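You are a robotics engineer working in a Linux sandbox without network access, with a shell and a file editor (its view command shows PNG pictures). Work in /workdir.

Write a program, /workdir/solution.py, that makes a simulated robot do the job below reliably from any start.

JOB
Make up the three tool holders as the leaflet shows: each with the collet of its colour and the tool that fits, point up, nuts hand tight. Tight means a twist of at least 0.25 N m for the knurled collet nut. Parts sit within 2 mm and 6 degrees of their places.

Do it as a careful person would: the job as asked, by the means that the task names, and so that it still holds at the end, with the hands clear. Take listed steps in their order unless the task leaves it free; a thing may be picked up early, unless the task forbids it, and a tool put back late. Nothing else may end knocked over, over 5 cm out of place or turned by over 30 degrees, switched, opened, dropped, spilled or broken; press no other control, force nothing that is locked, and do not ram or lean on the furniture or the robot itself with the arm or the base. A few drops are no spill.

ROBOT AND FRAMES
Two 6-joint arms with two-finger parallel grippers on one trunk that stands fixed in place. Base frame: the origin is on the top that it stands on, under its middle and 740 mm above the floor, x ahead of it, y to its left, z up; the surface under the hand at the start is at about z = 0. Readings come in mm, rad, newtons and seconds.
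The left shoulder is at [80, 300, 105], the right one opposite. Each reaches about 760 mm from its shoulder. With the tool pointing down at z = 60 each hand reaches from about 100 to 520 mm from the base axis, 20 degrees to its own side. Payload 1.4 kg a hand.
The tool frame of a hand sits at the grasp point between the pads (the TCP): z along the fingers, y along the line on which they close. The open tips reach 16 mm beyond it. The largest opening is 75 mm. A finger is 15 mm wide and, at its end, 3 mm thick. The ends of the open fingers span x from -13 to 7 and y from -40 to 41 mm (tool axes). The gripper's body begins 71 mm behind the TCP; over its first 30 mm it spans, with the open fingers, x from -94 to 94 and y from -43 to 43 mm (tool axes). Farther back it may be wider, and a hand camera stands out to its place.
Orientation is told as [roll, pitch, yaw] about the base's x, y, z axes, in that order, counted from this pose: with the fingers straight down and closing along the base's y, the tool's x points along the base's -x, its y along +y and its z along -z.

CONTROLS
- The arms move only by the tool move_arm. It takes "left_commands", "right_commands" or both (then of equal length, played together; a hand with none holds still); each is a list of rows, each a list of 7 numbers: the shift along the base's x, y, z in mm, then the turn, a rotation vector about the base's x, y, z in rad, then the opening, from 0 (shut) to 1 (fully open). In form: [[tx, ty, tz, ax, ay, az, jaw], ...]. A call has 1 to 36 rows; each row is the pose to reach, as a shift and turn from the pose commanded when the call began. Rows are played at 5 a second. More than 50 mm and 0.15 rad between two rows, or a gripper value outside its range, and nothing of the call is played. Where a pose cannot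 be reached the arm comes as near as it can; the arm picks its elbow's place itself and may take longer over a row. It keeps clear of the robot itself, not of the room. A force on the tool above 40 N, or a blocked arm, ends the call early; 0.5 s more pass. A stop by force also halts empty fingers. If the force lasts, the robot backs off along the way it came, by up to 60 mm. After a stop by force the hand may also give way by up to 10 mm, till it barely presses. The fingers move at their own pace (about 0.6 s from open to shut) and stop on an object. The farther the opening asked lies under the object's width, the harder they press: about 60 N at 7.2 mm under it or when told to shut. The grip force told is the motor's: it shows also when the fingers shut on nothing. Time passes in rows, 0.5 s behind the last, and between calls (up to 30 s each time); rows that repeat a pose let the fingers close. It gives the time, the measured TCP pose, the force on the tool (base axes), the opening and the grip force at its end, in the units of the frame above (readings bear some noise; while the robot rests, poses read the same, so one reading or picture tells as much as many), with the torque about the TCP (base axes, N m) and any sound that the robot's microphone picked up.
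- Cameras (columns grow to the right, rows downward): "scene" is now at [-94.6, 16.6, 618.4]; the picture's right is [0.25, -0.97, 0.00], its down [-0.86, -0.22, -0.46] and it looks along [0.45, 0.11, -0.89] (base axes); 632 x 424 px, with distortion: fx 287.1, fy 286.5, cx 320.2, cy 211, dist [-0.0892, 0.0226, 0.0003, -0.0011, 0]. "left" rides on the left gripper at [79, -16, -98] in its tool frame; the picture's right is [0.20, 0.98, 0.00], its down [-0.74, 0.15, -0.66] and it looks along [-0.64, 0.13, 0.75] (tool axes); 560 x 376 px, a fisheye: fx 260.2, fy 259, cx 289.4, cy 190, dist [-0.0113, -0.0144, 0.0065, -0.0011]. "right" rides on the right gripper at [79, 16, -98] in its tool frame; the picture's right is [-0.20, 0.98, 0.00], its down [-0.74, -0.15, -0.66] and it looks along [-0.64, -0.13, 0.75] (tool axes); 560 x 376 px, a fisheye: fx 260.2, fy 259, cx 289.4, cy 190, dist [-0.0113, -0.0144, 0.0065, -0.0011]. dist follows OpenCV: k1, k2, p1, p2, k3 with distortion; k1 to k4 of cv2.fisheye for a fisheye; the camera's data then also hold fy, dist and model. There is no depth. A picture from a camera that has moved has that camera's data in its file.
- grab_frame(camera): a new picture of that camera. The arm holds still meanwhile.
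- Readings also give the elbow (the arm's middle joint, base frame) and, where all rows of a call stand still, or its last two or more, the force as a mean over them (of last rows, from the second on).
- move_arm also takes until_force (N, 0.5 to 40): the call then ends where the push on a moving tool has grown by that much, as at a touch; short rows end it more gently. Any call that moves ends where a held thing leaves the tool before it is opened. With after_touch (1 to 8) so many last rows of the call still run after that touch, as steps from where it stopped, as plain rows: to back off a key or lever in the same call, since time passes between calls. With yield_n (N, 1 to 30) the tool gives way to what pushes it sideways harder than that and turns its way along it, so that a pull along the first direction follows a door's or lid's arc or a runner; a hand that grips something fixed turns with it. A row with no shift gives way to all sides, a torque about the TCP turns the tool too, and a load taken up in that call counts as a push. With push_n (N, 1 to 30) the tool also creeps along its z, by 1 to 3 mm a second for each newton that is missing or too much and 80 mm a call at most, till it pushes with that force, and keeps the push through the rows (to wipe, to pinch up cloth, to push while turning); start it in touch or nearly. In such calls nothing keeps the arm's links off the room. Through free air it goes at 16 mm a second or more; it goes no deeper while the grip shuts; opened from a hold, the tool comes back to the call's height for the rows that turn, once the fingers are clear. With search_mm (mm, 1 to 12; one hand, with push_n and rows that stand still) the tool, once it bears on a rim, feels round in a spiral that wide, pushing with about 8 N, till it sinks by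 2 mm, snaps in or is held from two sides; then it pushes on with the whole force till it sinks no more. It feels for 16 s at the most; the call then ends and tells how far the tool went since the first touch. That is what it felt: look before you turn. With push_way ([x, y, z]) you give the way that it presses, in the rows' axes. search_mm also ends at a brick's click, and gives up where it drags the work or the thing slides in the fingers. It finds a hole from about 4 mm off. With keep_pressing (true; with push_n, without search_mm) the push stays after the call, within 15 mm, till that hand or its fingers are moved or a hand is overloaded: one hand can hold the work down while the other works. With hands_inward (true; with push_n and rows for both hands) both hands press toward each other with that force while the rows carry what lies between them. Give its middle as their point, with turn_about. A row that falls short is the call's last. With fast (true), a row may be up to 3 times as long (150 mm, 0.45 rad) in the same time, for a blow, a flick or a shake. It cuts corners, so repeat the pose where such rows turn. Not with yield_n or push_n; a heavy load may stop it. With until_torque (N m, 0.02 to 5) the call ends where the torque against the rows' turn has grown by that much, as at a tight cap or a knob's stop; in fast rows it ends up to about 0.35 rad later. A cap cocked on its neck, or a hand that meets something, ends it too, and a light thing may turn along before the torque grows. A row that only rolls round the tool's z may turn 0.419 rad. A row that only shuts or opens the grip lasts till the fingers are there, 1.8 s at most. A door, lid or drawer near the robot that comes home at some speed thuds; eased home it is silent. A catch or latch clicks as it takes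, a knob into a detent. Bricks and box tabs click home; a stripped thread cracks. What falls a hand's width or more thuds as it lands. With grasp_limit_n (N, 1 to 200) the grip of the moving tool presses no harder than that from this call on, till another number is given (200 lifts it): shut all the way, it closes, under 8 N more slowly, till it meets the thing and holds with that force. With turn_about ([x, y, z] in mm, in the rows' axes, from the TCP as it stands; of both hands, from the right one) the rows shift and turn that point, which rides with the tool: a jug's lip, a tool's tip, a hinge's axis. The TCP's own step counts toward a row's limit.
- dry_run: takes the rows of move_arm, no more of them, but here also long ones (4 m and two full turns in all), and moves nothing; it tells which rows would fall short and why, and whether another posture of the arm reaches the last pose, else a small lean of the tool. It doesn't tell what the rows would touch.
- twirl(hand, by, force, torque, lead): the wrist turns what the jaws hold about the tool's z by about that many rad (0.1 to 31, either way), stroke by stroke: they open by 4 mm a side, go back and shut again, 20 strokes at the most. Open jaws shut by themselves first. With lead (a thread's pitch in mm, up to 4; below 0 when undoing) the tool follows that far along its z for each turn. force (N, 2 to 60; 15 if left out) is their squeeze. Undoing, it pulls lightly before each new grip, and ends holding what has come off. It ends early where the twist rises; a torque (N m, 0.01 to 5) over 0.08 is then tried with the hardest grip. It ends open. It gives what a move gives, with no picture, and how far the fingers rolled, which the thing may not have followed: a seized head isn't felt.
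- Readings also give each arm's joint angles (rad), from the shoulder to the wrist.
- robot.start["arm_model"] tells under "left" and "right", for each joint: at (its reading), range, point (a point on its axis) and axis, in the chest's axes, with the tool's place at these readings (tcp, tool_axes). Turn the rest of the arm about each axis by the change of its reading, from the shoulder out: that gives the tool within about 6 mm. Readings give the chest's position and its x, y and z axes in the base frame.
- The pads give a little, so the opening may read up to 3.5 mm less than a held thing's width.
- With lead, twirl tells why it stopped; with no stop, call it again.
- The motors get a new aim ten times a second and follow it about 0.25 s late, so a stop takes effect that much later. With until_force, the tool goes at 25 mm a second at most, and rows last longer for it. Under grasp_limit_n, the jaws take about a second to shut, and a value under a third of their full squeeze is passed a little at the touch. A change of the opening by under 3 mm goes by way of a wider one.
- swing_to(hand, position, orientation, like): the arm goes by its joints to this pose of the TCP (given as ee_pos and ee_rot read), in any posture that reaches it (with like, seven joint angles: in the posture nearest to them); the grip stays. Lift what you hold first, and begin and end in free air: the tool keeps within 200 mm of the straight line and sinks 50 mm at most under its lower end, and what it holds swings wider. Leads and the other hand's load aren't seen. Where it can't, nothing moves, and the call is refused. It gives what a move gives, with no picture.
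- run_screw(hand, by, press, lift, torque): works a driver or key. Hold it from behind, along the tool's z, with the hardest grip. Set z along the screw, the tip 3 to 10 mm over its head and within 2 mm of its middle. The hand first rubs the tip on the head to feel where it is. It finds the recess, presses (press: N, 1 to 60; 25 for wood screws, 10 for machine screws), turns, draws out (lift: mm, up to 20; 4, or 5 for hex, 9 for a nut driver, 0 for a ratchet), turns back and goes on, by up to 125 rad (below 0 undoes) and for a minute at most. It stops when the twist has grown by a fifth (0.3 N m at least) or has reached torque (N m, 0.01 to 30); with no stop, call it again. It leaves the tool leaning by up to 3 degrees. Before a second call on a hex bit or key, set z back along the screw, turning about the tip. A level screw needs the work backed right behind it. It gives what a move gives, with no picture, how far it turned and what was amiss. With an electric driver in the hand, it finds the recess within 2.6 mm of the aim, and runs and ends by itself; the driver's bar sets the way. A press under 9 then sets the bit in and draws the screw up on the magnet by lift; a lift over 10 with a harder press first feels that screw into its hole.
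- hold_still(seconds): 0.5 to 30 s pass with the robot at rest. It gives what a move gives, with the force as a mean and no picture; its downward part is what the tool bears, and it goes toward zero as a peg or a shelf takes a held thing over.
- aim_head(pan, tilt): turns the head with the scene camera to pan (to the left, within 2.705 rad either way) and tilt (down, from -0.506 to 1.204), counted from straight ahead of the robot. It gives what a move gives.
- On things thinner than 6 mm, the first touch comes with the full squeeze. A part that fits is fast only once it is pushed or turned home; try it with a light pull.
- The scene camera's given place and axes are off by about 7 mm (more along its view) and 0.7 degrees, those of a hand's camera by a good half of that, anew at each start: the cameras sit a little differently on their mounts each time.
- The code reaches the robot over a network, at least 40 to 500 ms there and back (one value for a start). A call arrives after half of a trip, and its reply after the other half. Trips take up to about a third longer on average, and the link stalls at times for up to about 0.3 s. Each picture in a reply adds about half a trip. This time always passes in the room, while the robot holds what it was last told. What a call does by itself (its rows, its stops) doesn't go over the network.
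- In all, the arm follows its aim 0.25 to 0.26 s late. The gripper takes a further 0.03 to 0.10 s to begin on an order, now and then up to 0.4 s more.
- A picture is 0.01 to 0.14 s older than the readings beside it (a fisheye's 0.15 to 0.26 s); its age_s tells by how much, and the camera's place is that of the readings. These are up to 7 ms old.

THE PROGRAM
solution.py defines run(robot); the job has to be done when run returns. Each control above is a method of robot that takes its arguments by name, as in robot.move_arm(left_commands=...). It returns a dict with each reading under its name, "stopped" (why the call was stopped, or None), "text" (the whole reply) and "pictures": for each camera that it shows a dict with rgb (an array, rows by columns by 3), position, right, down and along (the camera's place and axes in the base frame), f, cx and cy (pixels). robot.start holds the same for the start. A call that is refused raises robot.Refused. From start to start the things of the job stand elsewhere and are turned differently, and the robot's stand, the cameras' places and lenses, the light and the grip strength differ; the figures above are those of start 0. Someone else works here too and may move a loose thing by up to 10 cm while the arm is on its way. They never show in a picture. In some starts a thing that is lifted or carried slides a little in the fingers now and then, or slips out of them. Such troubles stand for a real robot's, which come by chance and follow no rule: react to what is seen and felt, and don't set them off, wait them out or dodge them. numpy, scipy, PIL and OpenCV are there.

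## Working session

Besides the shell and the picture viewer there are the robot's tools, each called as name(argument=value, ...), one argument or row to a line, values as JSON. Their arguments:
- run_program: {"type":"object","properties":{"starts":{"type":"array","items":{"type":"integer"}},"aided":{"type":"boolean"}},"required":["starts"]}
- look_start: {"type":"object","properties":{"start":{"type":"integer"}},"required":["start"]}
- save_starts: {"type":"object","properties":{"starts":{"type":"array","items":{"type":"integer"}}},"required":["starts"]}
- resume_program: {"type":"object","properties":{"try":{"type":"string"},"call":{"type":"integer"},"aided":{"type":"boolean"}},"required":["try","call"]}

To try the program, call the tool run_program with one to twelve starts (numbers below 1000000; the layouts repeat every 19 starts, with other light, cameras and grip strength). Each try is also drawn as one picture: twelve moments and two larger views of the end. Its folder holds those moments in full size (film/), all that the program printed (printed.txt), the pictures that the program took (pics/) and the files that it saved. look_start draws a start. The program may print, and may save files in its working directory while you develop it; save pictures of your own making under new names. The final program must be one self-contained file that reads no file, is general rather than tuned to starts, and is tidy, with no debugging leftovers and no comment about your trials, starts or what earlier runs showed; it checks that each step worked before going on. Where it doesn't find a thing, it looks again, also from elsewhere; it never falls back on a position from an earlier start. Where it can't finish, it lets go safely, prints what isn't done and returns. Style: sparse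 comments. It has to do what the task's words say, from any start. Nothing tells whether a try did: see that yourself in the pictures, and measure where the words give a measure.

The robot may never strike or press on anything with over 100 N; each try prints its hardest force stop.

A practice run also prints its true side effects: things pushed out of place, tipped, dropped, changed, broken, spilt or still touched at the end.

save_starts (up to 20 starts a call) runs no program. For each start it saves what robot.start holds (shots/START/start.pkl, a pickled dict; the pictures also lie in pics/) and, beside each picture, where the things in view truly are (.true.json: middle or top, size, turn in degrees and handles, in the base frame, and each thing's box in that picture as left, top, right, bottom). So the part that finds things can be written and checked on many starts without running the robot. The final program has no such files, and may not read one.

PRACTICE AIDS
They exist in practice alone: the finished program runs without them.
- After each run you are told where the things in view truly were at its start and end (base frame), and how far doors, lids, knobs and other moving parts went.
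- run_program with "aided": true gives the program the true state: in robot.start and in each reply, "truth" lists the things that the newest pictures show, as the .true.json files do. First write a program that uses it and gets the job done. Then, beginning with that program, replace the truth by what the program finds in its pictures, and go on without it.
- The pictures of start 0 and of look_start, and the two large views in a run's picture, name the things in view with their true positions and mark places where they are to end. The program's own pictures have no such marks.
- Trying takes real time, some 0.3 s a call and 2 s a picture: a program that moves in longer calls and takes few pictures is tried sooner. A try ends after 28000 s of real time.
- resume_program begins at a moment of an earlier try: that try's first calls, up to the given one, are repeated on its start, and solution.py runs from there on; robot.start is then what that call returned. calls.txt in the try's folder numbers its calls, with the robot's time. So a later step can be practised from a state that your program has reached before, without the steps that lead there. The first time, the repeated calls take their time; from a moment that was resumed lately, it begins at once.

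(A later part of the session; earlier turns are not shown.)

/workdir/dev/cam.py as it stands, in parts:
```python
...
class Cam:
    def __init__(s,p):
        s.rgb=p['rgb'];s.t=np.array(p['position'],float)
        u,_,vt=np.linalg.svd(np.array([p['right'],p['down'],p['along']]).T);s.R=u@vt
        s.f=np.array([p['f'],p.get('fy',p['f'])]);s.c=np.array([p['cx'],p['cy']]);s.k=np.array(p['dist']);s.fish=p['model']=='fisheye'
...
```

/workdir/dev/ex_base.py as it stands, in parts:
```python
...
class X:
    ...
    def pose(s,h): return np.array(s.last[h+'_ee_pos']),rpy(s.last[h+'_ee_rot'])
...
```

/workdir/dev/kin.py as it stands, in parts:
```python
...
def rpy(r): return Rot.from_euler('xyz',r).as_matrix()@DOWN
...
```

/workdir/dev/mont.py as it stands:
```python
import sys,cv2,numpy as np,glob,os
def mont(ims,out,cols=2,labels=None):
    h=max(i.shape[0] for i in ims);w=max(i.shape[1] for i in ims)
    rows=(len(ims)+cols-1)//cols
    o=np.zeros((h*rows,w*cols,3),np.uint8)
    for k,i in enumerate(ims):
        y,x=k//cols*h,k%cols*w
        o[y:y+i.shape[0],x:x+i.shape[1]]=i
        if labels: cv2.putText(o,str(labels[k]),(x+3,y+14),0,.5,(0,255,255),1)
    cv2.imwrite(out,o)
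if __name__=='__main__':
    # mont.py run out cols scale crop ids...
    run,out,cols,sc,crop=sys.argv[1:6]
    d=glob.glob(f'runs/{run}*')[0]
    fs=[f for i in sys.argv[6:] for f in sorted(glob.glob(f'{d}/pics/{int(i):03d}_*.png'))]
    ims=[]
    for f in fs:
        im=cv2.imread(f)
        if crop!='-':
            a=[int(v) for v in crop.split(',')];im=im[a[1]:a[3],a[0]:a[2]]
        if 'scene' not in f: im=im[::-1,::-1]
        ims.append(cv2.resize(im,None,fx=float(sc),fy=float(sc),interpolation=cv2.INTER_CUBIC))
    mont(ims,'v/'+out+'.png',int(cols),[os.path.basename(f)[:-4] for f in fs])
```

View /workdir/v/a.png

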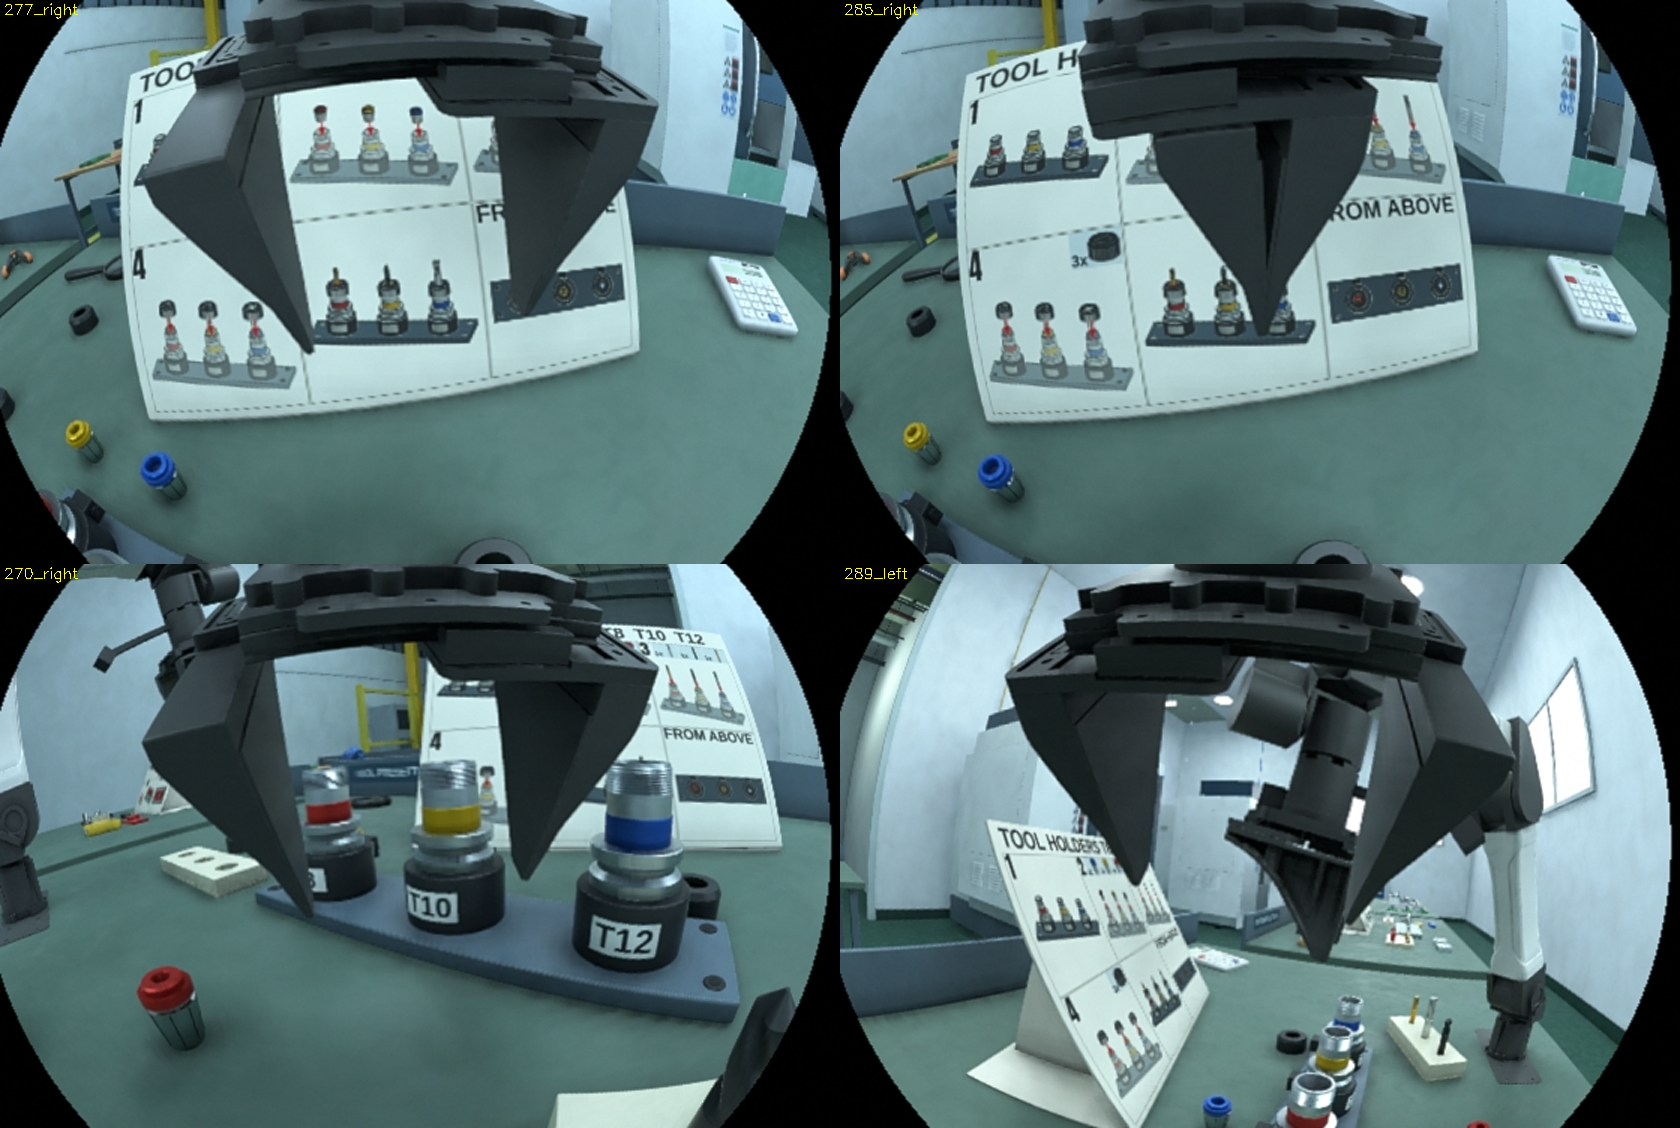

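```bash
cd /workdir; mkdir -p src; cat > src/a_base.py <<'E'
"""Makes up three collet holders: collets first, then tools, then nuts, hand tight."""
import cv2
import numpy as np
from scipy.spatial.transform import Rotation

UP = np.array([0., 0., 1.])
DOWN = np.diag([-1., 1., -1.])
HANDS = ('left', 'right')
COLOURS = ('red', 'yellow', 'blue')


def unit(v):
    v = np.asarray(v, float)
    return v / (np.linalg.norm(v, axis=-1, keepdims=True) + 1e-12)


def norm(v):
    return np.linalg.norm(v, axis=-1)


def rot(v):
    return cv2.Rodrigues(np.array(v, float))[0]


def rotvec(R):
    return Rotation.from_matrix(R).as_rotvec()


def angle(a, b):
    return float(np.arccos(np.clip(unit(a) @ unit(b), -1, 1)))


def swing(a, b):
    """Rotation vector that takes direction a to direction b."""
    return unit(np.cross(a, b)) * angle(a, b)


def wrap(a):
    return (a + np.pi) % (2 * np.pi) - np.pi


def heading(a):
    return np.array([np.cos(a), np.sin(a), 0.])


class Pose:
    def __init__(self, p=(0, 0, 0), R=np.eye(3)):
        self.p, self.R = np.array(p, float), np.array(R, float)

    def __call__(self, X):
        return np.asarray(X, float) @ self.R.T + self.p

    def __matmul__(self, other):
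        return Pose(self(other.p), self.R @ other.R)

    @property
    def z(self):
        return self.R[:, 2]

    def inv(self):
        return Pose(-self.p @ self.R, self.R.T)

    def local(self, X):
        return (np.asarray(X, float) - self.p) @ self.R

    def moved(self, shift=(0, 0, 0), turn=(0, 0, 0), about=None):
        R = rot(turn)
        about = self.p if about is None else about
        return Pose(about + R @ (self.p - about) + shift, R @ self.R)

    def to(self, other):
        return other.p - self.p, rotvec(other.R @ self.R.T)


def axis_pose(p, axis):
    axis = unit(axis)
    side = unit(np.cross(axis, (1, 0, 0) if abs(axis[0]) < .8 else (0, 1, 0)))
    return Pose(p, np.array([np.cross(side, axis), side, axis]).T)


E
cat > src/b_vision.py <<'E'
class Picture:
    """A camera frame with its lens; `given` is the camera pose that came with it."""

    def __init__(self, data):
        self.rgb = np.asarray(data['rgb'], np.float32)
        u, _, vt = np.linalg.svd(np.array([data['right'], data['down'], data['along']], float).T)
        self.given = self.pose = Pose(data['position'], u @ vt)
        self.f = np.array([data['f'], data.get('fy', data['f'])])
        self.c = np.array([data['cx'], data['cy']])
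        self.k = np.r_[data.get('dist', ()), np.zeros(5)]
        self.fisheye = data.get('model') == 'fisheye'
        h, w = self.rgb.shape[:2]
        self.free = np.zeros((h, w), np.uint8)
        self.free[2:-2, 2:-2] = 1
        if self.fisheye:
            v, u = np.mgrid[:h, :w]
            self.free[np.hypot(u - self.c[0], v - self.c[1]) > 1.05 * self.f[0]] = 0
        self.tone = np.sqrt(self.rgb + 6)

    def lens(self, X):
        k = self.k
        if self.fisheye:
            r = np.hypot(X[..., 0], X[..., 1]) + 1e-9
            t = np.arctan2(r, X[..., 2])
            s = np.minimum(t, 1.5) ** 2
            d = t * (1 + s * (k[0] + s * (k[1] + s * (k[2] + s * k[3]))))
            return X[..., :2] * (d / r)[..., None] * self.f + self.c
        z = np.maximum(X[..., 2], 1.)
        x, y = X[..., 0] / z, X[..., 1] / z
        s = np.minimum(x * x + y * y, 4.)
        g = 1 + s * (k[0] + s * (k[1] + s * k[4]))
        return np.stack([x * g + 2 * k[2] * x * y + k[3] * (s + 2 * x * x),
                         y * g + 2 * k[3] * x * y + k[2] * (s + 2 * y * y)], -1) * self.f + self.c

    def project(self, X):
        return self.lens(self.pose.local(X))

    def rays(self, uv):
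        """Directions in the camera's own axes."""
        uv = np.asarray(uv, float)
        m = (uv - self.c) / self.f
        for _ in range(8):
            if self.fisheye:
                t = norm(m)[..., None]
                X = np.concatenate([unit(m) * np.sin(t), np.cos(t)], -1)
            else:
                X = np.concatenate([m, np.ones_like(m[..., :1])], -1)
            m = m + (uv - self.lens(100 * X)) / self.f
        return unit(X)

    def on_plane(self, uv, z):
        d = self.rays(uv) @ self.pose.R.T
        return self.pose.p + d * ((z - self.pose.p[2]) / np.minimum(d[..., 2:], -1e-3))

    def shows(self, uv):
        return sample(self.free, uv, cv2.INTER_NEAREST) > 0


def sample(image, uv, how=cv2.INTER_LINEAR):
    uv = np.asarray(uv)
    flat = np.clip(uv.reshape(-1, 2), -9, 9000).astype(np.float32)
    n = len(flat)
    grid = np.zeros((n // 512 + 1, 512, 2), np.float32)
    grid.reshape(-1, 2)[:n] = flat
    out = cv2.remap(image, grid, None, how, borderMode=cv2.BORDER_REPLICATE)
    return out.reshape(-1, *image.shape[2:])[:n].reshape(uv.shape[:-1] + image.shape[2:])


class Edges:
    """Points on a model's edges, with their tangents and the number of the edge."""

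    def __init__(self, X, T, tag=0):
        self.X = np.asarray(X, float).reshape(-1, 3)
        self.T = np.broadcast_to(T, self.X.shape)
        self.tag = np.broadcast_to(tag, len(self.X))

    def __len__(self):
        return len(self.X)

    def __getitem__(self, keep):
        return Edges(self.X[keep], self.T[keep], self.tag[keep])

    def placed(self, pose):
        return Edges(pose(self.X), self.T @ pose.R.T, self.tag)

    @staticmethod
    def join(parts):
        parts = [Edges([], UP), *parts]
        return Edges(*(np.concatenate([getattr(e, a) for e in parts]) for a in ('X', 'T', 'tag')))

    @staticmethod
    def line(a, b, step, tag=0):
        a, b = np.array(a, float), np.array(b, float)
        n = max(1, int(norm(b - a) / step))
        return Edges(a + (b - a) * (np.arange(n)[:, None] + .5) / n, unit(b - a), tag)

    @staticmethod
    def circle(centre, r, step, tag=0):
        t = np.linspace(0, 2 * np.pi, max(8, int(2 * np.pi * r / step)), endpoint=False)
        c, s = np.cos(t), np.sin(t)
        return Edges(np.c_[r * c, r * s, 0 * t] + centre, np.c_[-s, c, 0 * t], tag)


class Lathe:
    """A turned part: its (radius, height) profile, and the circles and flanks that show as edges."""

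    def __init__(self, profile, circles, flanks):
        self.profile, self.circles, self.flanks = np.array(profile, float), circles, flanks
        self.radius, self.height = self.profile.max(0)
        pairs = np.c_[self.profile[:-1], self.profile[1:]]
        self.cones = pairs[pairs[:, 3] > pairs[:, 1]]

    def edges(self, pose, eye, pixels=2.5):
        e = pose.local(eye)
        step = pixels * norm(e - UP * self.height / 2) / 260
        parts = [Edges.circle(UP * z, r, step, i) for i, (r, z) in enumerate(self.circles)]
        for i, (r0, z0, r1, z1) in enumerate(self.flanks, len(parts)):
            c = (r0 - (r1 - r0) / (z1 - z0) * (z0 - e[2])) / (norm(e[:2]) + 1e-6)
            for side in (-1, 1) if abs(c) < 1 else ():
                out = heading(np.arctan2(e[1], e[0]) + side * np.arccos(c))
                parts.append(Edges.line(*[r0 * out + z0 * UP, r1 * out + z1 * UP][::side], step, i))
        edges = Edges.join(parts).placed(pose)
        return edges[~self.hides(pose, eye, edges.X)]

    def hides(self, pose, eye, X, grow=-.35):
        X = pose.local(X)
        D = pose.local(eye) - X
        r0, z0, r1, z1 = self.cones.T[:, :, None]
        slope = (r1 - r0) / (z1 - z0)
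        dz = np.where(np.abs(D[:, 2]) < 1e-6, 1e-6, D[:, 2])
        ta, tb = (z0 - grow - X[:, 2]) / dz, (z1 + grow - X[:, 2]) / dz
        lo, hi = np.maximum(np.minimum(ta, tb), 0), np.minimum(np.maximum(ta, tb), 1)
        r, dr = r0 + slope * (X[:, 2] - z0) + grow, slope * dz
        a = (D[:, :2] ** 2).sum(1) - dr ** 2
        b = (D[:, :2] * X[:, :2]).sum(1) - r * dr
        c = (X[:, :2] ** 2).sum(1) - r ** 2
        nearest = np.clip(-b / np.maximum(a, 1e-9), lo, hi)
        depth = np.min([(a * t + 2 * b) * t + c for t in (lo, hi, nearest)], 0)
        return ((lo < hi) & (depth < 0)).any(0)


def screen(pic, edges):
    """Pixels and normals of edges that are given in the camera's axes."""
    uv = pic.lens(edges.X)
    t = unit(pic.lens(edges.X + .2 * edges.T) - uv)
    return uv, np.c_[t[:, 1], -t[:, 0]]


def contrast(pic, uv, normal, offsets):
    """Change of tone across an edge at each offset along its normal."""
    along = np.c_[-normal[:, 1], normal[:, 0]]
    at = uv[:, None] + normal[:, None] * offsets[None, :, None]
    total = 0
    for side in (-.7, .7):
        base = at + side * along[:, None]
        total = total + sample(pic.tone, base + .6 * normal[:, None]) - sample(pic.tone, base - .6 * normal[:, None])
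    return total / 2


def strength(change):
    grey = change @ np.float32([.3, .55, .15])
    return np.sqrt(grey ** 2 + .7 * ((change - grey[..., None]) ** 2).sum(-1))


def snap(pic, uv, normal, reach):
    """Offset of the likeliest image edge along each normal, and the trust in it."""
    offsets = np.arange(-int(2 * reach) - 1, int(2 * reach) + 2) * .5
    s = strength(contrast(pic, uv, normal, offsets))
    peak = (s[:, 1:-1] >= s[:, :-2]) & (s[:, 1:-1] > s[:, 2:])
    merit = peak * np.minimum(s[:, 1:-1], 1.5 + .2 * s[:, 1:-1]) * np.exp(-(offsets[1:-1] / reach) ** 2)
    i, j = np.arange(len(uv)), merit.argmax(1) + 1
    a, b, c = s[i, j - 1], s[i, j], s[i, j + 1]
    found = offsets[j] + np.clip(.25 * (c - a) / np.maximum(2 * b - a - c, 1e-6), -.25, .25)
    return found, np.clip((b - .15) / .6, 0, 1) * peak.any(1)


class Fit:
    """Slides a model onto a picture's edges.

    `place(x)` gives the model's pose in the camera's axes for parameters x that are scaled to
    a prior of 0 +- 1; `outline(x)` gives its visible edges in the model's own axes.
    """

    def __init__(self, pic, place, outline, x, reaches=(5, 4, 3, 2, 1.5, 1.5)):
        self.x = x = np.array(x, float)
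        self.score, self.count, self.info = 0., 0, np.zeros((len(x), len(x)))
        for reach in reaches:
            edges = outline(x)
            uv, normal = screen(pic, edges.placed(place(x)))
            keep = pic.shows(uv)
            if keep.sum() < 12:
                self.score = 0.
                return
            edges, uv, normal = edges[keep], uv[keep], normal[keep]
            miss, trust = snap(pic, uv, normal, reach)
            J = np.array([((pic.lens(place(x + d)(edges.X)) - uv) * normal).sum(1)
                          for d in 1e-3 * np.eye(len(x))]).T / 1e-3
            step = np.zeros(len(x))
            for spread in (reach, reach / 2, reach / 3.5, reach / 3.5):
                w = trust / (1 + ((miss - J @ step) / spread) ** 2) ** 2
                self.info = J.T @ (J * w[:, None])
                step = np.linalg.solve(self.info + np.eye(len(x)), J.T @ (w * miss) - x)
            self.x = x = x + step
        self.edges, self.miss, self.trust = edges, miss - J @ step, trust
        hits = trust * np.exp(-(self.miss / .8) ** 2)
        self.score, self.count = hits.mean(), hits.sum()


def best_shift(pic, edges, reach):
    """Turn of the camera that lays the edges (in its axes) best on the picture."""
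    uv, normal = screen(pic, edges)
    keep = np.flatnonzero(pic.shows(uv))
    keep = keep[::len(keep) // 250 + 1]
    if len(keep) < 12:
        return np.zeros(3)
    tone = cv2.GaussianBlur(pic.tone, (0, 0), 1.3)
    gx, gy = (cv2.Sobel(tone, cv2.CV_32F, *d) / 4 * pic.free[..., None] for d in ((1, 0), (0, 1)))
    steps = np.arange(-reach, reach + 1e-6, .009)
    turns = np.stack(np.meshgrid(steps, steps, steps[len(steps) // 2 % 2::2]), -1).reshape(-1, 3)
    turns = turns[norm(turns) <= 1.1 * reach]
    X, n = edges.X[keep], normal[keep].astype(np.float32)
    J = np.array([pic.lens(X @ rot(d)) - uv[keep] for d in 1e-3 * np.eye(3)]) / 1e-3
    at = uv[keep] + np.tensordot(turns, J, 1)
    sx, sy = sample(gx, at), sample(gy, at)
    across, along = strength(sx * n[:, :1] + sy * n[:, 1:]), strength(sy * n[:, :1] - sx * n[:, 1:])
    return turns[np.clip(across - 1.5 * along, 0, .8).sum(1).argmax()]


E
cat > dev/common.py <<'E'
import glob,pickle,sys,os,json
os.chdir('/workdir');sys.path.insert(0,'dev')
for f in sorted(glob.glob('src/*.py')): exec(compile(open(f).read(),f,'exec'))
from mont import mont
np.set_printoptions(suppress=True,linewidth=170,precision=2)
def shots(run):
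    L=pickle.load(open(glob.glob(f'runs/{run}*')[0]+'/log.pkl','rb'));last={};out=[]
    for i,(n,k,o) in enumerate(L):
        if 'left_ee_pos' in o: last=o
        if n=='grab_frame': out.append((i,k['camera'],o['pictures'][k['camera']],last,o.get('truth')))
    return L[0][2],out
def draw(pic,uvs,scale=3,box=None,cols=((0,0,255),(0,255,0),(255,0,255),(0,255,255)),flip=True):
    if box is None:
        a=np.vstack(uvs);lo=np.maximum(a.min(0)-10,0).astype(int);hi=(a.max(0)+10).astype(int);box=(*lo,*hi)
    im=pic.rgb[box[1]:box[3],box[0]:box[2],::-1].astype(np.uint8)
    if scale>20: scale=scale/max(im.shape[:2])
    im=cv2.resize(im,None,fx=scale,fy=scale,interpolation=cv2.INTER_CUBIC)
    for uv,c in zip(uvs,cols*9):
        for p in (uv-box[:2]+.5)*scale-.5: cv2.circle(im,(int(round(p[0])),int(round(p[1]))),1 if scale>2.5 else 0,c,-1)
    return im[::-1,::-1].copy() if flip and pic.fisheye else im
E
cat > /tmp/t1.py <<'E'
exec(open('/workdir/dev/common.py').read())
H=Lathe([(28,12),(28,44),(22,44),(22,60),(16,60),(16,100)],[(15.5,100),(13,100)],[(16,62,16,99),(28,13,28,42)])
F=Pose([310,-100,0])
def fix_edges(eye):
    hs=[F@Pose([0,y,0]) for y in (100,0,-100)]
    P=[H.edges(h,eye) for h in hs]
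    c=[(40,160,12),(-40,160,12),(-40,-160,12),(40,-160,12)]
    P+=[Edges.line(c[i],c[i-1],4,20).placed(F) for i in range(4)]
    P+=[Edges.circle((x,y,12),5,2,21).placed(F) for x in(-28,28) for y in (-148,148)]
    e=Edges.join(P)
    for h in hs:e=e[~H.hides(h,eye,e.X)]
    return e
st,S=shots('004_start1');_,S3=shots('003');ims=[];un=[]
for i,c,d,last,_ in [S[-13],S[-12],S3[-3],S[0]]:
    pic=Picture(d);g=pic.given
    w=best_shift(pic,fix_edges(g.p).placed(g.inv()),.09);g=g@Pose(R=rot(w))
    cam=lambda x:g.moved(x[:3]*10,x[3:]*.05)
    f=Fit(pic,lambda x:cam(x).inv(),lambda x:fix_edges(cam(x).p),np.zeros(6),(8,6,5,4,3,2,1.5,1.5))
    pic.pose=cam(f.x);print(c,f.score,f.count,pic.given.to(pic.pose)[0],np.degrees(pic.given.to(pic.pose)[1]))
    ims.append(draw(pic,[pic.project(f.edges.X)],800))
    o=min([F([0,y,0]) for y in (100,0,-100)],key=lambda p:norm(p-pic.pose.p))
    e=pic.pose.p-o;R,Z=np.meshgrid(np.arange(-35,35,.125),np.arange(105,5,-.125))
    a=np.arctan2(e[1],e[0])+np.sign(R)*np.arccos(np.abs(R)/norm(e[:2]))
    im=sample(pic.rgb,pic.project(o+np.stack([abs(R)*np.cos(a),abs(R)*np.sin(a),Z],-1)),cv2.INTER_CUBIC)
    im=(np.clip(im/255,0,1)**.7*255).astype(np.uint8)[...,::-1].copy()
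    for z in range(10,105,5):
        cv2.putText(im,str(z),(0,(105-z)*8+4),0,.4,(0,0,255))
        for r in range(-30,35,5):cv2.circle(im,((r+35)*8,(105-z)*8),1,(0,0,255),-1)
    un.append(im)
mont(ims[1:],'v/a.png',2);mont(un[:3],'v/b.png',3)
E
time python3 /tmp/t1.py
```

```text
right 0.5158980597678958 313.1501222791128 [1.32 1.04 2.22] [-0.72 -1.33  2.98]
right 0.4497302246697429 208.22509402209096 [ 0.16 -0.89  5.01] [-0.91 -0.94  3.17]
left 0.5408694147742318 170.91473506865725 [-0.33  0.28  1.13] [-0.47 -3.18 -2.96]
right 0.6239483522616421 357.52240584592096 [-0.11  3.46  2.  ] [ 0.15 -0.53  2.21]
real	0m1.226s
user	0m1.508s
sys	0m0.272s
```

View /workdir/v/b.png

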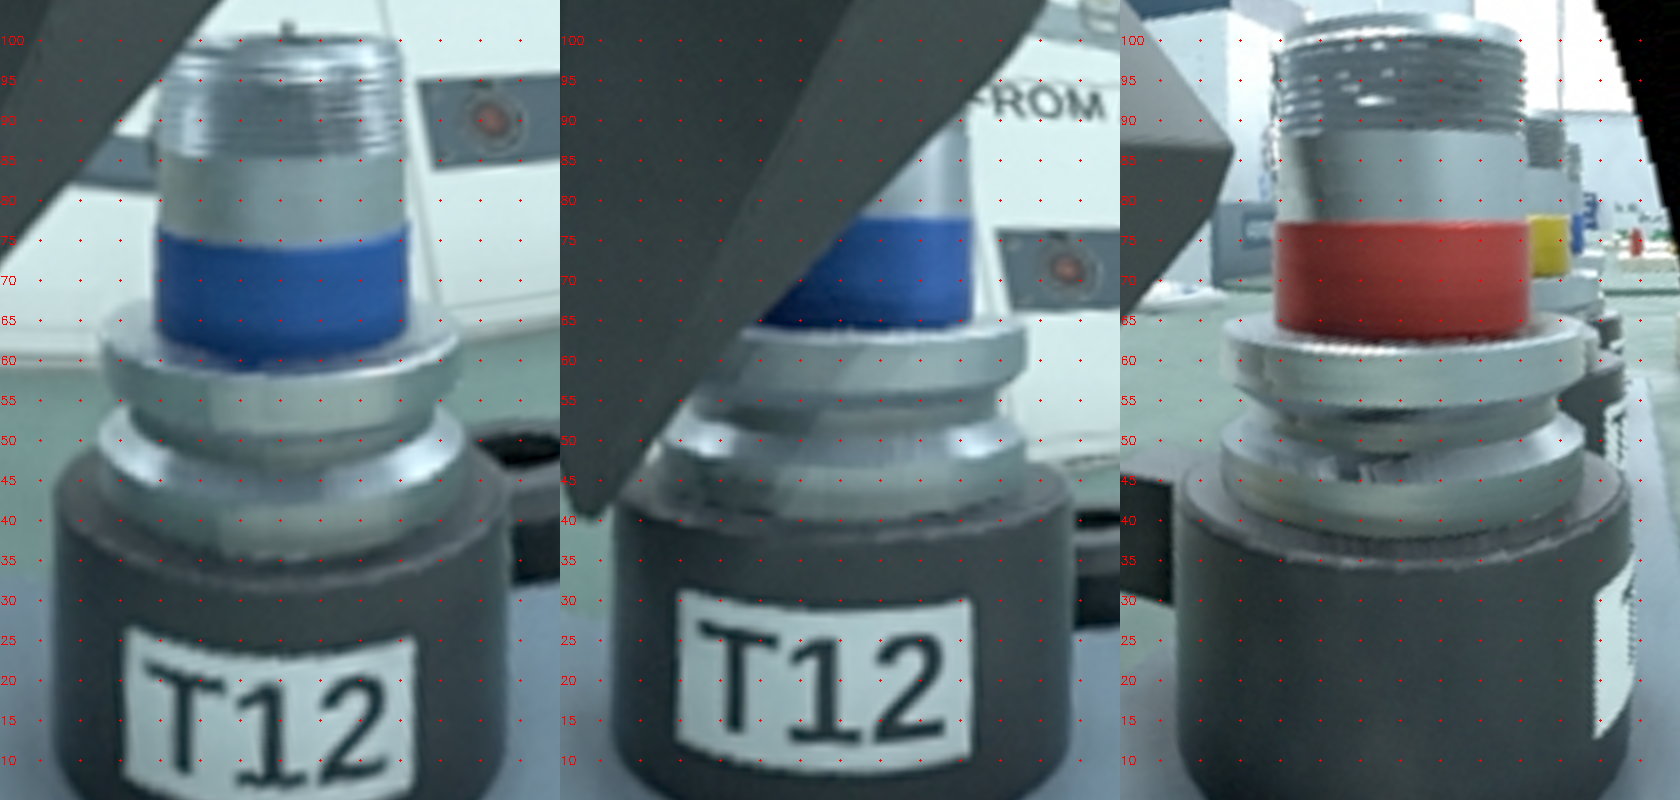

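```bash
cd /workdir; cat > /tmp/t2.py <<'E'
exec(open('/workdir/dev/common.py').read())
from kin import rpy
st,S=shots('004_start1')
i,c,d,last,_=S[-11];pic=Picture(d);print(c,last['right_finger_gap'],S[-7][3]['right_finger_gap'])
M=Pose(last['right_ee_pos'],rpy(last['right_ee_rot'])).inv()@pic.given;print(M.p,M.R.T.round(4).tolist())
for s in S[:3]+S[31:34]:
    h=s[1];m=Pose(s[3][h+'_ee_pos'],rpy(s[3][h+'_ee_rot'])).inv()@Picture(s[2]).given;print(h,m.p,rotvec(m.R).round(4).tolist())
def ray(v):return M.R@pic.rays(np.array([559,375])-((np.array(v)+.5)/1.5-.5))
def tri(a,b,sg):
    o=[M.p-[0,sg*37.5,0],M.p];D=[ray(a),ray((b[0]-840,b[1]))]
    A=[np.eye(3)-np.outer(d,d) for d in D];x=np.linalg.solve(sum(A),sum(a@p for a,p in zip(A,o)));print(x,norm(A[0]@(x-o[0])).round(2))
for a,b in [((310,353),(1257,333)),((282,326),(1240,297)),((143,178),(1152,139)),((240,184),(1252,124)),((262,97),(1257,122))]:tri(a,b,1)
for a,b in [((527,317),(1266,333)),((558,266),(1293,283)),((657,103),(1376,89)),((652,141),(1373,132)),((603,119),(1292,119))]:tri(a,b,-1)
for sg,pts in((1,[(314,350),(309,318),(298,260),(288,200),(280,140),(274,97),(240,184),(275,270)]),(-1,[(524,315),(513,285),(508,230),(503,180),(495,116),(603,119),(565,220)])):
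    for p in pts:
        d=ray(p);print(p,M.p+d*(sg*37.5-M.p[1])/d[1])
E
python3 /tmp/t2.py; python3 - <<'E'
import cv2,sys
sys.path.insert(0,'/workdir/dev')
from mont import mont
def cr(n,x,y,w,h,s):
    im=cv2.imread(f'/workdir/runs/{n}.png')[::-1,::-1]
    return ((cv2.resize(im[y:y+h,x:x+w],None,fx=s,fy=s,interpolation=cv2.INTER_CUBIC)/255)**.6*255).astype('uint8')
mont([cr('004_start1/pics/289_left',245,150,110,125,4.5),cr('004_start8/pics/294_left',235,140,120,135,4.2),cr('003_start1/pics/025_left',140,80,130,150,3.8)],'/workdir/v/a.png',3)
E
```

```text
right 75.1 0.0
[ 78.03  15.7  -96.76] [[-0.2027, 0.9792, 0.0011], [-0.7393, -0.1523, -0.656], [-0.6422, -0.1337, 0.7548]]
right [ 77.92  15.68 -97.12] [-0.5145, -0.6336, 1.6892]
right [ 77.68  16.07 -97.1 ] [-0.5146, -0.634, 1.6882]
right [ 78.31  15.53 -96.91] [-0.5136, -0.6312, 1.6889]
left [ 78.8  -17.03 -98.08] [-0.5998, -0.4876, 1.3018]
left [ 78.65 -16.77 -98.19] [-0.6016, -0.4877, 1.3032]
left [ 79.04 -16.21 -98.53] [-0.5998, -0.4882, 1.3025]
[ 7.56 -3.46 17.02] 0.47
[ 6.8   1.9  -1.87] 1.62
[  8.85  19.72 -60.71] 0.25
[  9.32  -1.14 -57.94] 3.65
[ -4.47  -5.51 -61.27] 5.49
[10.05 -5.93 14.32] 0.62
[  5.8  -14.51  -5.78] 0.06
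[  8.96 -26.53 -68.78] 0.32
[ 11.64 -26.28 -59.06] 0.76
[ 10.86  -7.71 -63.27] 0.02
(314, 350) [-13.9   37.5   50.79]
(309, 318) [-26.25  37.5   43.18]
(298, 260) [-41.31  37.5   21.04]
(288, 200) [-55.11  37.5   -1.2 ]
(280, 140) [-69.21  37.5  -22.65]
(274, 97) [-75.45  37.5  -40.11]
(240, 184) [  4.83  37.5  -50.92]
(275, 270) [ -0.68  37.5  -16.53]
(524, 315) [ 15.51 -37.5    4.85]
(513, 285) [  4.08 -37.5    2.73]
(508, 230) [ -8.12 -37.5  -11.76]
(503, 180) [-18.43 -37.5  -25.12]
(495, 116) [-31.63 -37.5  -42.56]
(603, 119) [ 19.35 -37.5  -67.52]
(565, 220) [ 17.48 -37.5  -38.1 ]
```

View /workdir/v/a.png

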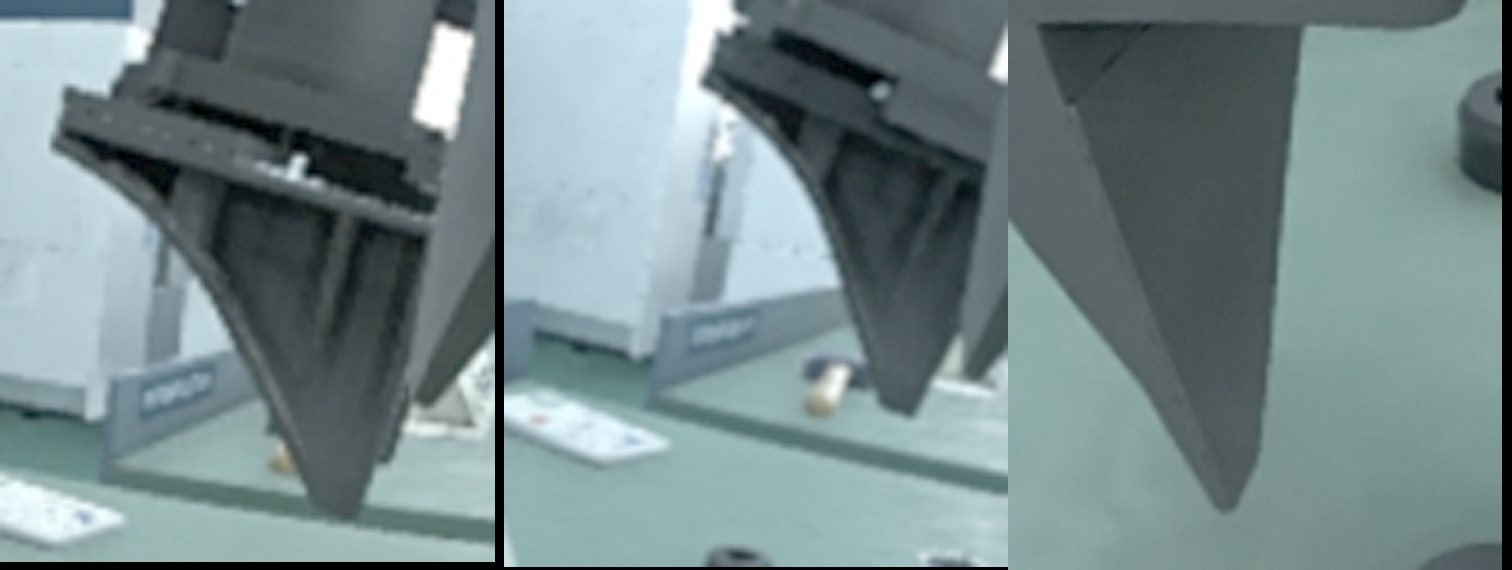

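```bash
cd /workdir; cat > /tmp/t3.py <<'E'
exec(open('/workdir/dev/common.py').read())
from kin import rpy
G=dict(rto=15.5,rti=13,zt=100,rth=16,zth=88,rb=16,zb=77,zf=63,rf=22.5,zf2=58,zf3=50,rp=28.5,zp=44,zf4=45,pw=40,pl=160,bx=28,by=148,br=5,zbo=12,z0=0,lw=.68,l0=17,l1=38,ff=0,cx=0,cy=0,fy=0)
F=Pose([310,-100,0])
def fix_edges(eye,G,e0=None):
    g=type('g',(),G)
    H=Lathe([(g.rp,12),(g.rp,g.zp),(g.rf,g.zf4),(g.rf,g.zf3),(19,53),(19,55),(g.rf,g.zf2),(g.rf,g.zf),(g.rb,g.zf),(g.rb,g.zb),(g.rth,g.zb),(g.rth,g.zt-1),(g.rto,g.zt)],
      [(g.rto,g.zt),(g.rti,g.zt),(g.rth,g.zth),(g.rb,g.zb),(g.rb,g.zf),(g.rf,g.zf),(g.rf,g.zf2),(g.rf,g.zf3),(g.rf,g.zf4),(g.rp,g.zp),(g.rp,12)],[(g.rth,78,g.rth,99),(g.rb,64,g.rb,76),(g.rp,13,g.rp,42)])
    hs=[F@Pose([0,y,0]) for y in (100,0,-100)]
    P=[H.edges(h,eye) for h in hs]
    c=np.array([(g.pw,g.pl,12),(-g.pw,g.pl,12),(-g.pw,-g.pl,12),(g.pw,-g.pl,12)])
    P+=[Edges.line(c[i],c[i-1],3,20+i%2).placed(F) for i in range(4)]
    c[:,2]=g.z0
    P+=[Edges.line(c[i],c[i-1],3,22).placed(F) for i in range(4) if (c[i]+c[i-1])[:2]@(F.local(eye)-c[i])[:2]>0]
    P+=[Edges.circle((x,y,g.zbo),g.br,2,23).placed(F) for x in(-g.bx,g.bx) for y in (-g.by,g.by)]
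    for h in hs:
        L=[Edges.line(-heading(s*g.lw)*(g.rp+.2)+UP*g.l0,-heading(s*g.lw)*(g.rp+.2)+UP*g.l1,2,24) for s in(-1,1)]
        for k,z in enumerate((g.l0,g.l1)):
            e=Edges.circle(UP*z,g.rp+.2,2,25+k);L.append(e[e.X[:,0]<-24])
        P.append(Edges.join(L).placed(h))
    e=Edges.join(P)
    for h in hs:e=e[~H.hides(h,eye,e.X)]
    return e
def dG(e):
    X=F.local(e.X);L=X.copy();L[:,1]-=np.clip(np.round(L[:,1]/100),-1,1)*100;rad=unit(L*[1,1,0]);sx=np.sign(X)*[1,0,0];sy=np.sign(X)*[0,1,0];up=X*0+UP
    t=lambda *a:np.isin(e.tag,a)[:,None]
    brad=unit((X-np.sign(X)*[G['bx'],G['by'],0])*[1,1,0])
    return dict(rto=t(0)*rad,rti=t(1)*rad,zt=t(0,1)*up,rth=t(2,11)*rad,zth=t(2)*up,rb=t(3,4,12)*rad,zb=t(3)*up,zf=t(4,5)*up,rf=t(5,6,7,8)*rad,zf2=t(6)*up,zf3=t(7)*up,zf4=t(8)*up,rp=t(9,10,13,24,25,26)*rad,zp=t(9)*up,pw=t(20)*sx,pl=t(21)*sy,bx=t(23)*sx,by=t(23)*sy,br=t(23)*brad,zbo=t(23)*up,z0=t(22)*up,lw=t(24)*np.cross(UP,L)*-np.sign(L[:,1:2]),l0=t(25)*up,l1=t(26)*up)
V=[]
for run in ('003','004_start1','004_start8'):
  st,S=shots(run)
  for i,c,d,last,_ in S:
    if c=='scene':continue
    pic=Picture(d);g=pic.given
    M=Pose(last[c+'_ee_pos'],rpy(last[c+'_ee_rot'])).inv()@g;gap=last[c+'_finger_gap']
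    for sg in(-1,1):
        P=np.array([(7,-5,18),(-13,-5,18),(7,8,18),(-13,8,18),(14,-5,-65),(14,28,-65),(-50,-5,-60)])+[0,gap/2,0]
        cv2.fillConvexPoly(pic.free,cv2.convexHull(pic.lens(M.local(P*[1,sg,1])).astype(np.int32)),0)
    pic.free[290:]=0
    w=best_shift(pic,fix_edges(g.p,G).placed(g.inv()),.09);g=g@Pose(R=rot(w))
    cam=lambda x:g.moved(x[:3]*10,x[3:]*.05)
    f=Fit(pic,lambda x:cam(x).inv(),lambda x:fix_edges(cam(x).p,G),np.zeros(6),(8,6,5,4,3,2,1.5,1.5))
    pic.pose=cam(f.x)
    if f.score>.5 and f.count>150:V.append([pic,run,c,last,i])
    else:print('bad',run,i,c,f.score,f.count)
K=list(G)
for it in range(7):
    A=np.eye(len(K))*3;b=np.zeros(len(K));st_={}
    if it<4: A[-4:,-4:]+=np.eye(4)*1e9
    for v in V:
        pic=v[0];g=pic.pose;cam=lambda x:g.moved(x[:3]*10,x[3:]*.05)
        pic.f=np.array([260.2,259+G['fy']])+G['ff'];pic.c=np.array([289.4+G['cx'],190+G['cy']])
        f=Fit(pic,lambda x:cam(x).inv(),lambda x:fix_edges(cam(x).p,G),np.zeros(6),(2.5,2) if it<3 else (1.5,1.5))
        pic.pose=g=cam(f.x);e=f.edges;uv,n=screen(pic,e.placed(g.inv()));D=dG(e);pic.fit=f
        m=(uv-pic.c)/pic.f
        Jg=np.array([((pic.project(e.X+D[k]*.001)-uv)*n).sum(1)/.001 for k in K[:-4]]+[(m*n).sum(1),n[:,0],n[:,1],m[:,1]*n[:,1]]).T
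        Jc=np.array([((pic.lens(cam(d).local(e.X))-uv)*n).sum(1) for d in 1e-3*np.eye(6)]).T/1e-3
        w=(f.trust/(1+(f.miss/(1 if it<3 else .6))**2)**2)**.5
        Q=np.linalg.qr(Jc*w[:,None])[0];Jg=Jg*w[:,None];Jg-=Q@(Q.T@Jg)
        A+=Jg.T@Jg;b+=Jg.T@(w*f.miss)
        for t in set(e.tag):st_.setdefault(t,[]).extend((f.trust*np.exp(-(f.miss/.5)**2))[e.tag==t])
    for k,d in zip(K,np.linalg.solve(A,b)):G[k]+=d*1.5
    if it in(3,6):
        print({k:round(float(v),2) for k,v in G.items()});print({int(t):round(float(np.mean(v)),2) for t,v in sorted(st_.items())})
    if it==4: pickle.dump([(r,c,i,l,(p.given.p,p.given.R),(p.pose.p,p.pose.R),p.fit.info) for p,r,c,l,i in V],open('/tmp/poses.pkl','wb'))
E
time python3 /tmp/t3.py
```

```text
bad 003 6 right 0.4866186472905106 69.58646656254301
bad 003 8 right 0.0 0
bad 003 20 left 0.6723117302846962 149.25320412320255
bad 003 22 left 0.6335908679211765 39.282633811112944
bad 003 24 left 0.6105483948991336 24.421935795965343
bad 003 31 left 0.47962705288468294 558.2858895577709
bad 004_start1 239 right 0.4925214685899523 784.586699463794
bad 004_start1 241 right 0.4988162757242427 686.8700116722822
bad 004_start1 245 right 0.5711614694745295 71.96634515379071
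bad 004_start1 247 right 0.5476505304073978 67.36101524010992
bad 004_start1 249 right 0.5619785775020267 63.50357925772902
bad 004_start1 251 right 0.5303629840518497 61.52210615001456
bad 004_start1 253 right 0.5554794809954333 55.547948099543326
bad 004_start8 4 right 0.48188437871165346 831.2505532776022
bad 004_start8 6 right 0.4838866428128322 661.9569273679544
bad 004_start8 12 right 0.4908543827088022 816.7816928274469
bad 004_start8 14 right 0.49079876353267887 828.4683128431619
bad 004_start8 16 right 0.49316844726210446 770.3291146234071
bad 004_start8 24 right 0.44749777360820975 655.5842383360273
bad 004_start8 28 right 0.49932749273470417 580.717874050461
bad 004_start8 36 right 0.4927126756483612 345.3915856295012
bad 004_start8 38 right 0.48388901411403273 509.05124284796244
bad 004_start8 129 left 0.4353157367210602 373.93621784339075
bad 004_start8 135 left 0.4645396498076359 779.0329927274054
bad 004_start8 141 left 0.37683463334738115 569.0202963545455
bad 004_start8 147 left 0.23815935951755615 364.860138780896
bad 004_start8 149 left 0.3541029461182701 522.3018455244484
bad 004_start8 151 left 0.4940659057552865 627.4637003092139
bad 004_start8 153 left 0.27981229925816137 241.75782655905144
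bad 004_start8 159 left 0.22263211663568755 328.38237203763913
bad 004_start8 161 left 0.29244500308746585 428.43192952313746
bad 004_start8 163 left 0.48605369797975895 405.36878411511896
bad 004_start8 239 right 0.4568682155788409 736.9284317286704
bad 004_start8 241 right 0.45628761315273386 658.423025779395
bad 004_start8 245 right 0.42025599604569364 26.896383746924393
bad 004_start8 247 right 0.4803610611035848 26.90021942180075
bad 004_start8 249 right 0.48994792512393875 28.906927582312388
bad 004_start8 251 right 0.510881756965557 26.565851362208967
bad 004_start8 253 right 0.51830645044786 26.951935423288717
bad 004_start8 259 left 0.48840229873200297 408.3043217399545
bad 004_start8 262 left 0.48926639604056044 407.5589079017868
{'rto': 15.01, 'rti': 12.38, 'zt': 100.13, 'rth': 15.78, 'zth': 86.79, 'rb': 15.85, 'zb': 77.12, 'zf': 63.7, 'rf': 23.0, 'zf2': 58.79, 'zf3': 49.52, 'rp': 28.65, 'zp': 42.86, 'zf4': 49.49, 'pw': 39.57, 'pl': 158.69, 'bx': 26.85, 'by': 146.78, 'br': 5.9, 'zbo': 12.39, 'z0': 1.46, 'lw': 0.58, 'l0': 18.55, 'l1': 36.95, 'ff': -0.0, 'cx': -0.0, 'cy': 0.0, 'fy': -0.0}
{0: 0.63, 1: 0.76, 2: 0.6, 3: 0.46, 4: 0.63, 5: 0.63, 6: 0.57, 7: 0.75, 8: 0.7, 9: 0.48, 10: 0.63, 11: 0.46, 12: 0.73, 13: 0.61, 20: 0.58, 21: 0.54, 22: 0.19, 23: 0.74, 24: 0.61, 25: 0.76, 26: 0.71}
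{'rto': 15.0, 'rti': 12.38, 'zt': 99.99, 'rth': 15.78, 'zth': 86.67, 'rb': 15.86, 'zb': 77.03, 'zf': 63.61, 'rf': 23.01, 'zf2': 58.72, 'zf3': 49.44, 'rp': 28.68, 'zp': 42.78, 'zf4': 49.44, 'pw': 39.61, 'pl': 158.78, 'bx': 26.87, 'by': 146.88, 'br': 5.91, 'zbo': 12.36, 'z0': 1.22, 'lw': 0.58, 'l0': 18.51, 'l1': 36.93, 'ff': -0.84, 'cx': -0.09, 'cy': -0.75, 'fy': -0.15}
{0: 0.63, 1: 0.76, 2: 0.6, 3: 0.47, 4: 0.63, 5: 0.62, 6: 0.57, 7: 0.76, 8: 0.76, 9: 0.5, 10: 0.65, 11: 0.46, 12: 0.73, 13: 0.61, 20: 0.56, 21: 0.54, 22: 0.2, 23: 0.75, 24: 0.62, 25: 0.78, 26: 0.69}
real	0m35.943s
user	0m55.885s
sys	0m1.596s
```

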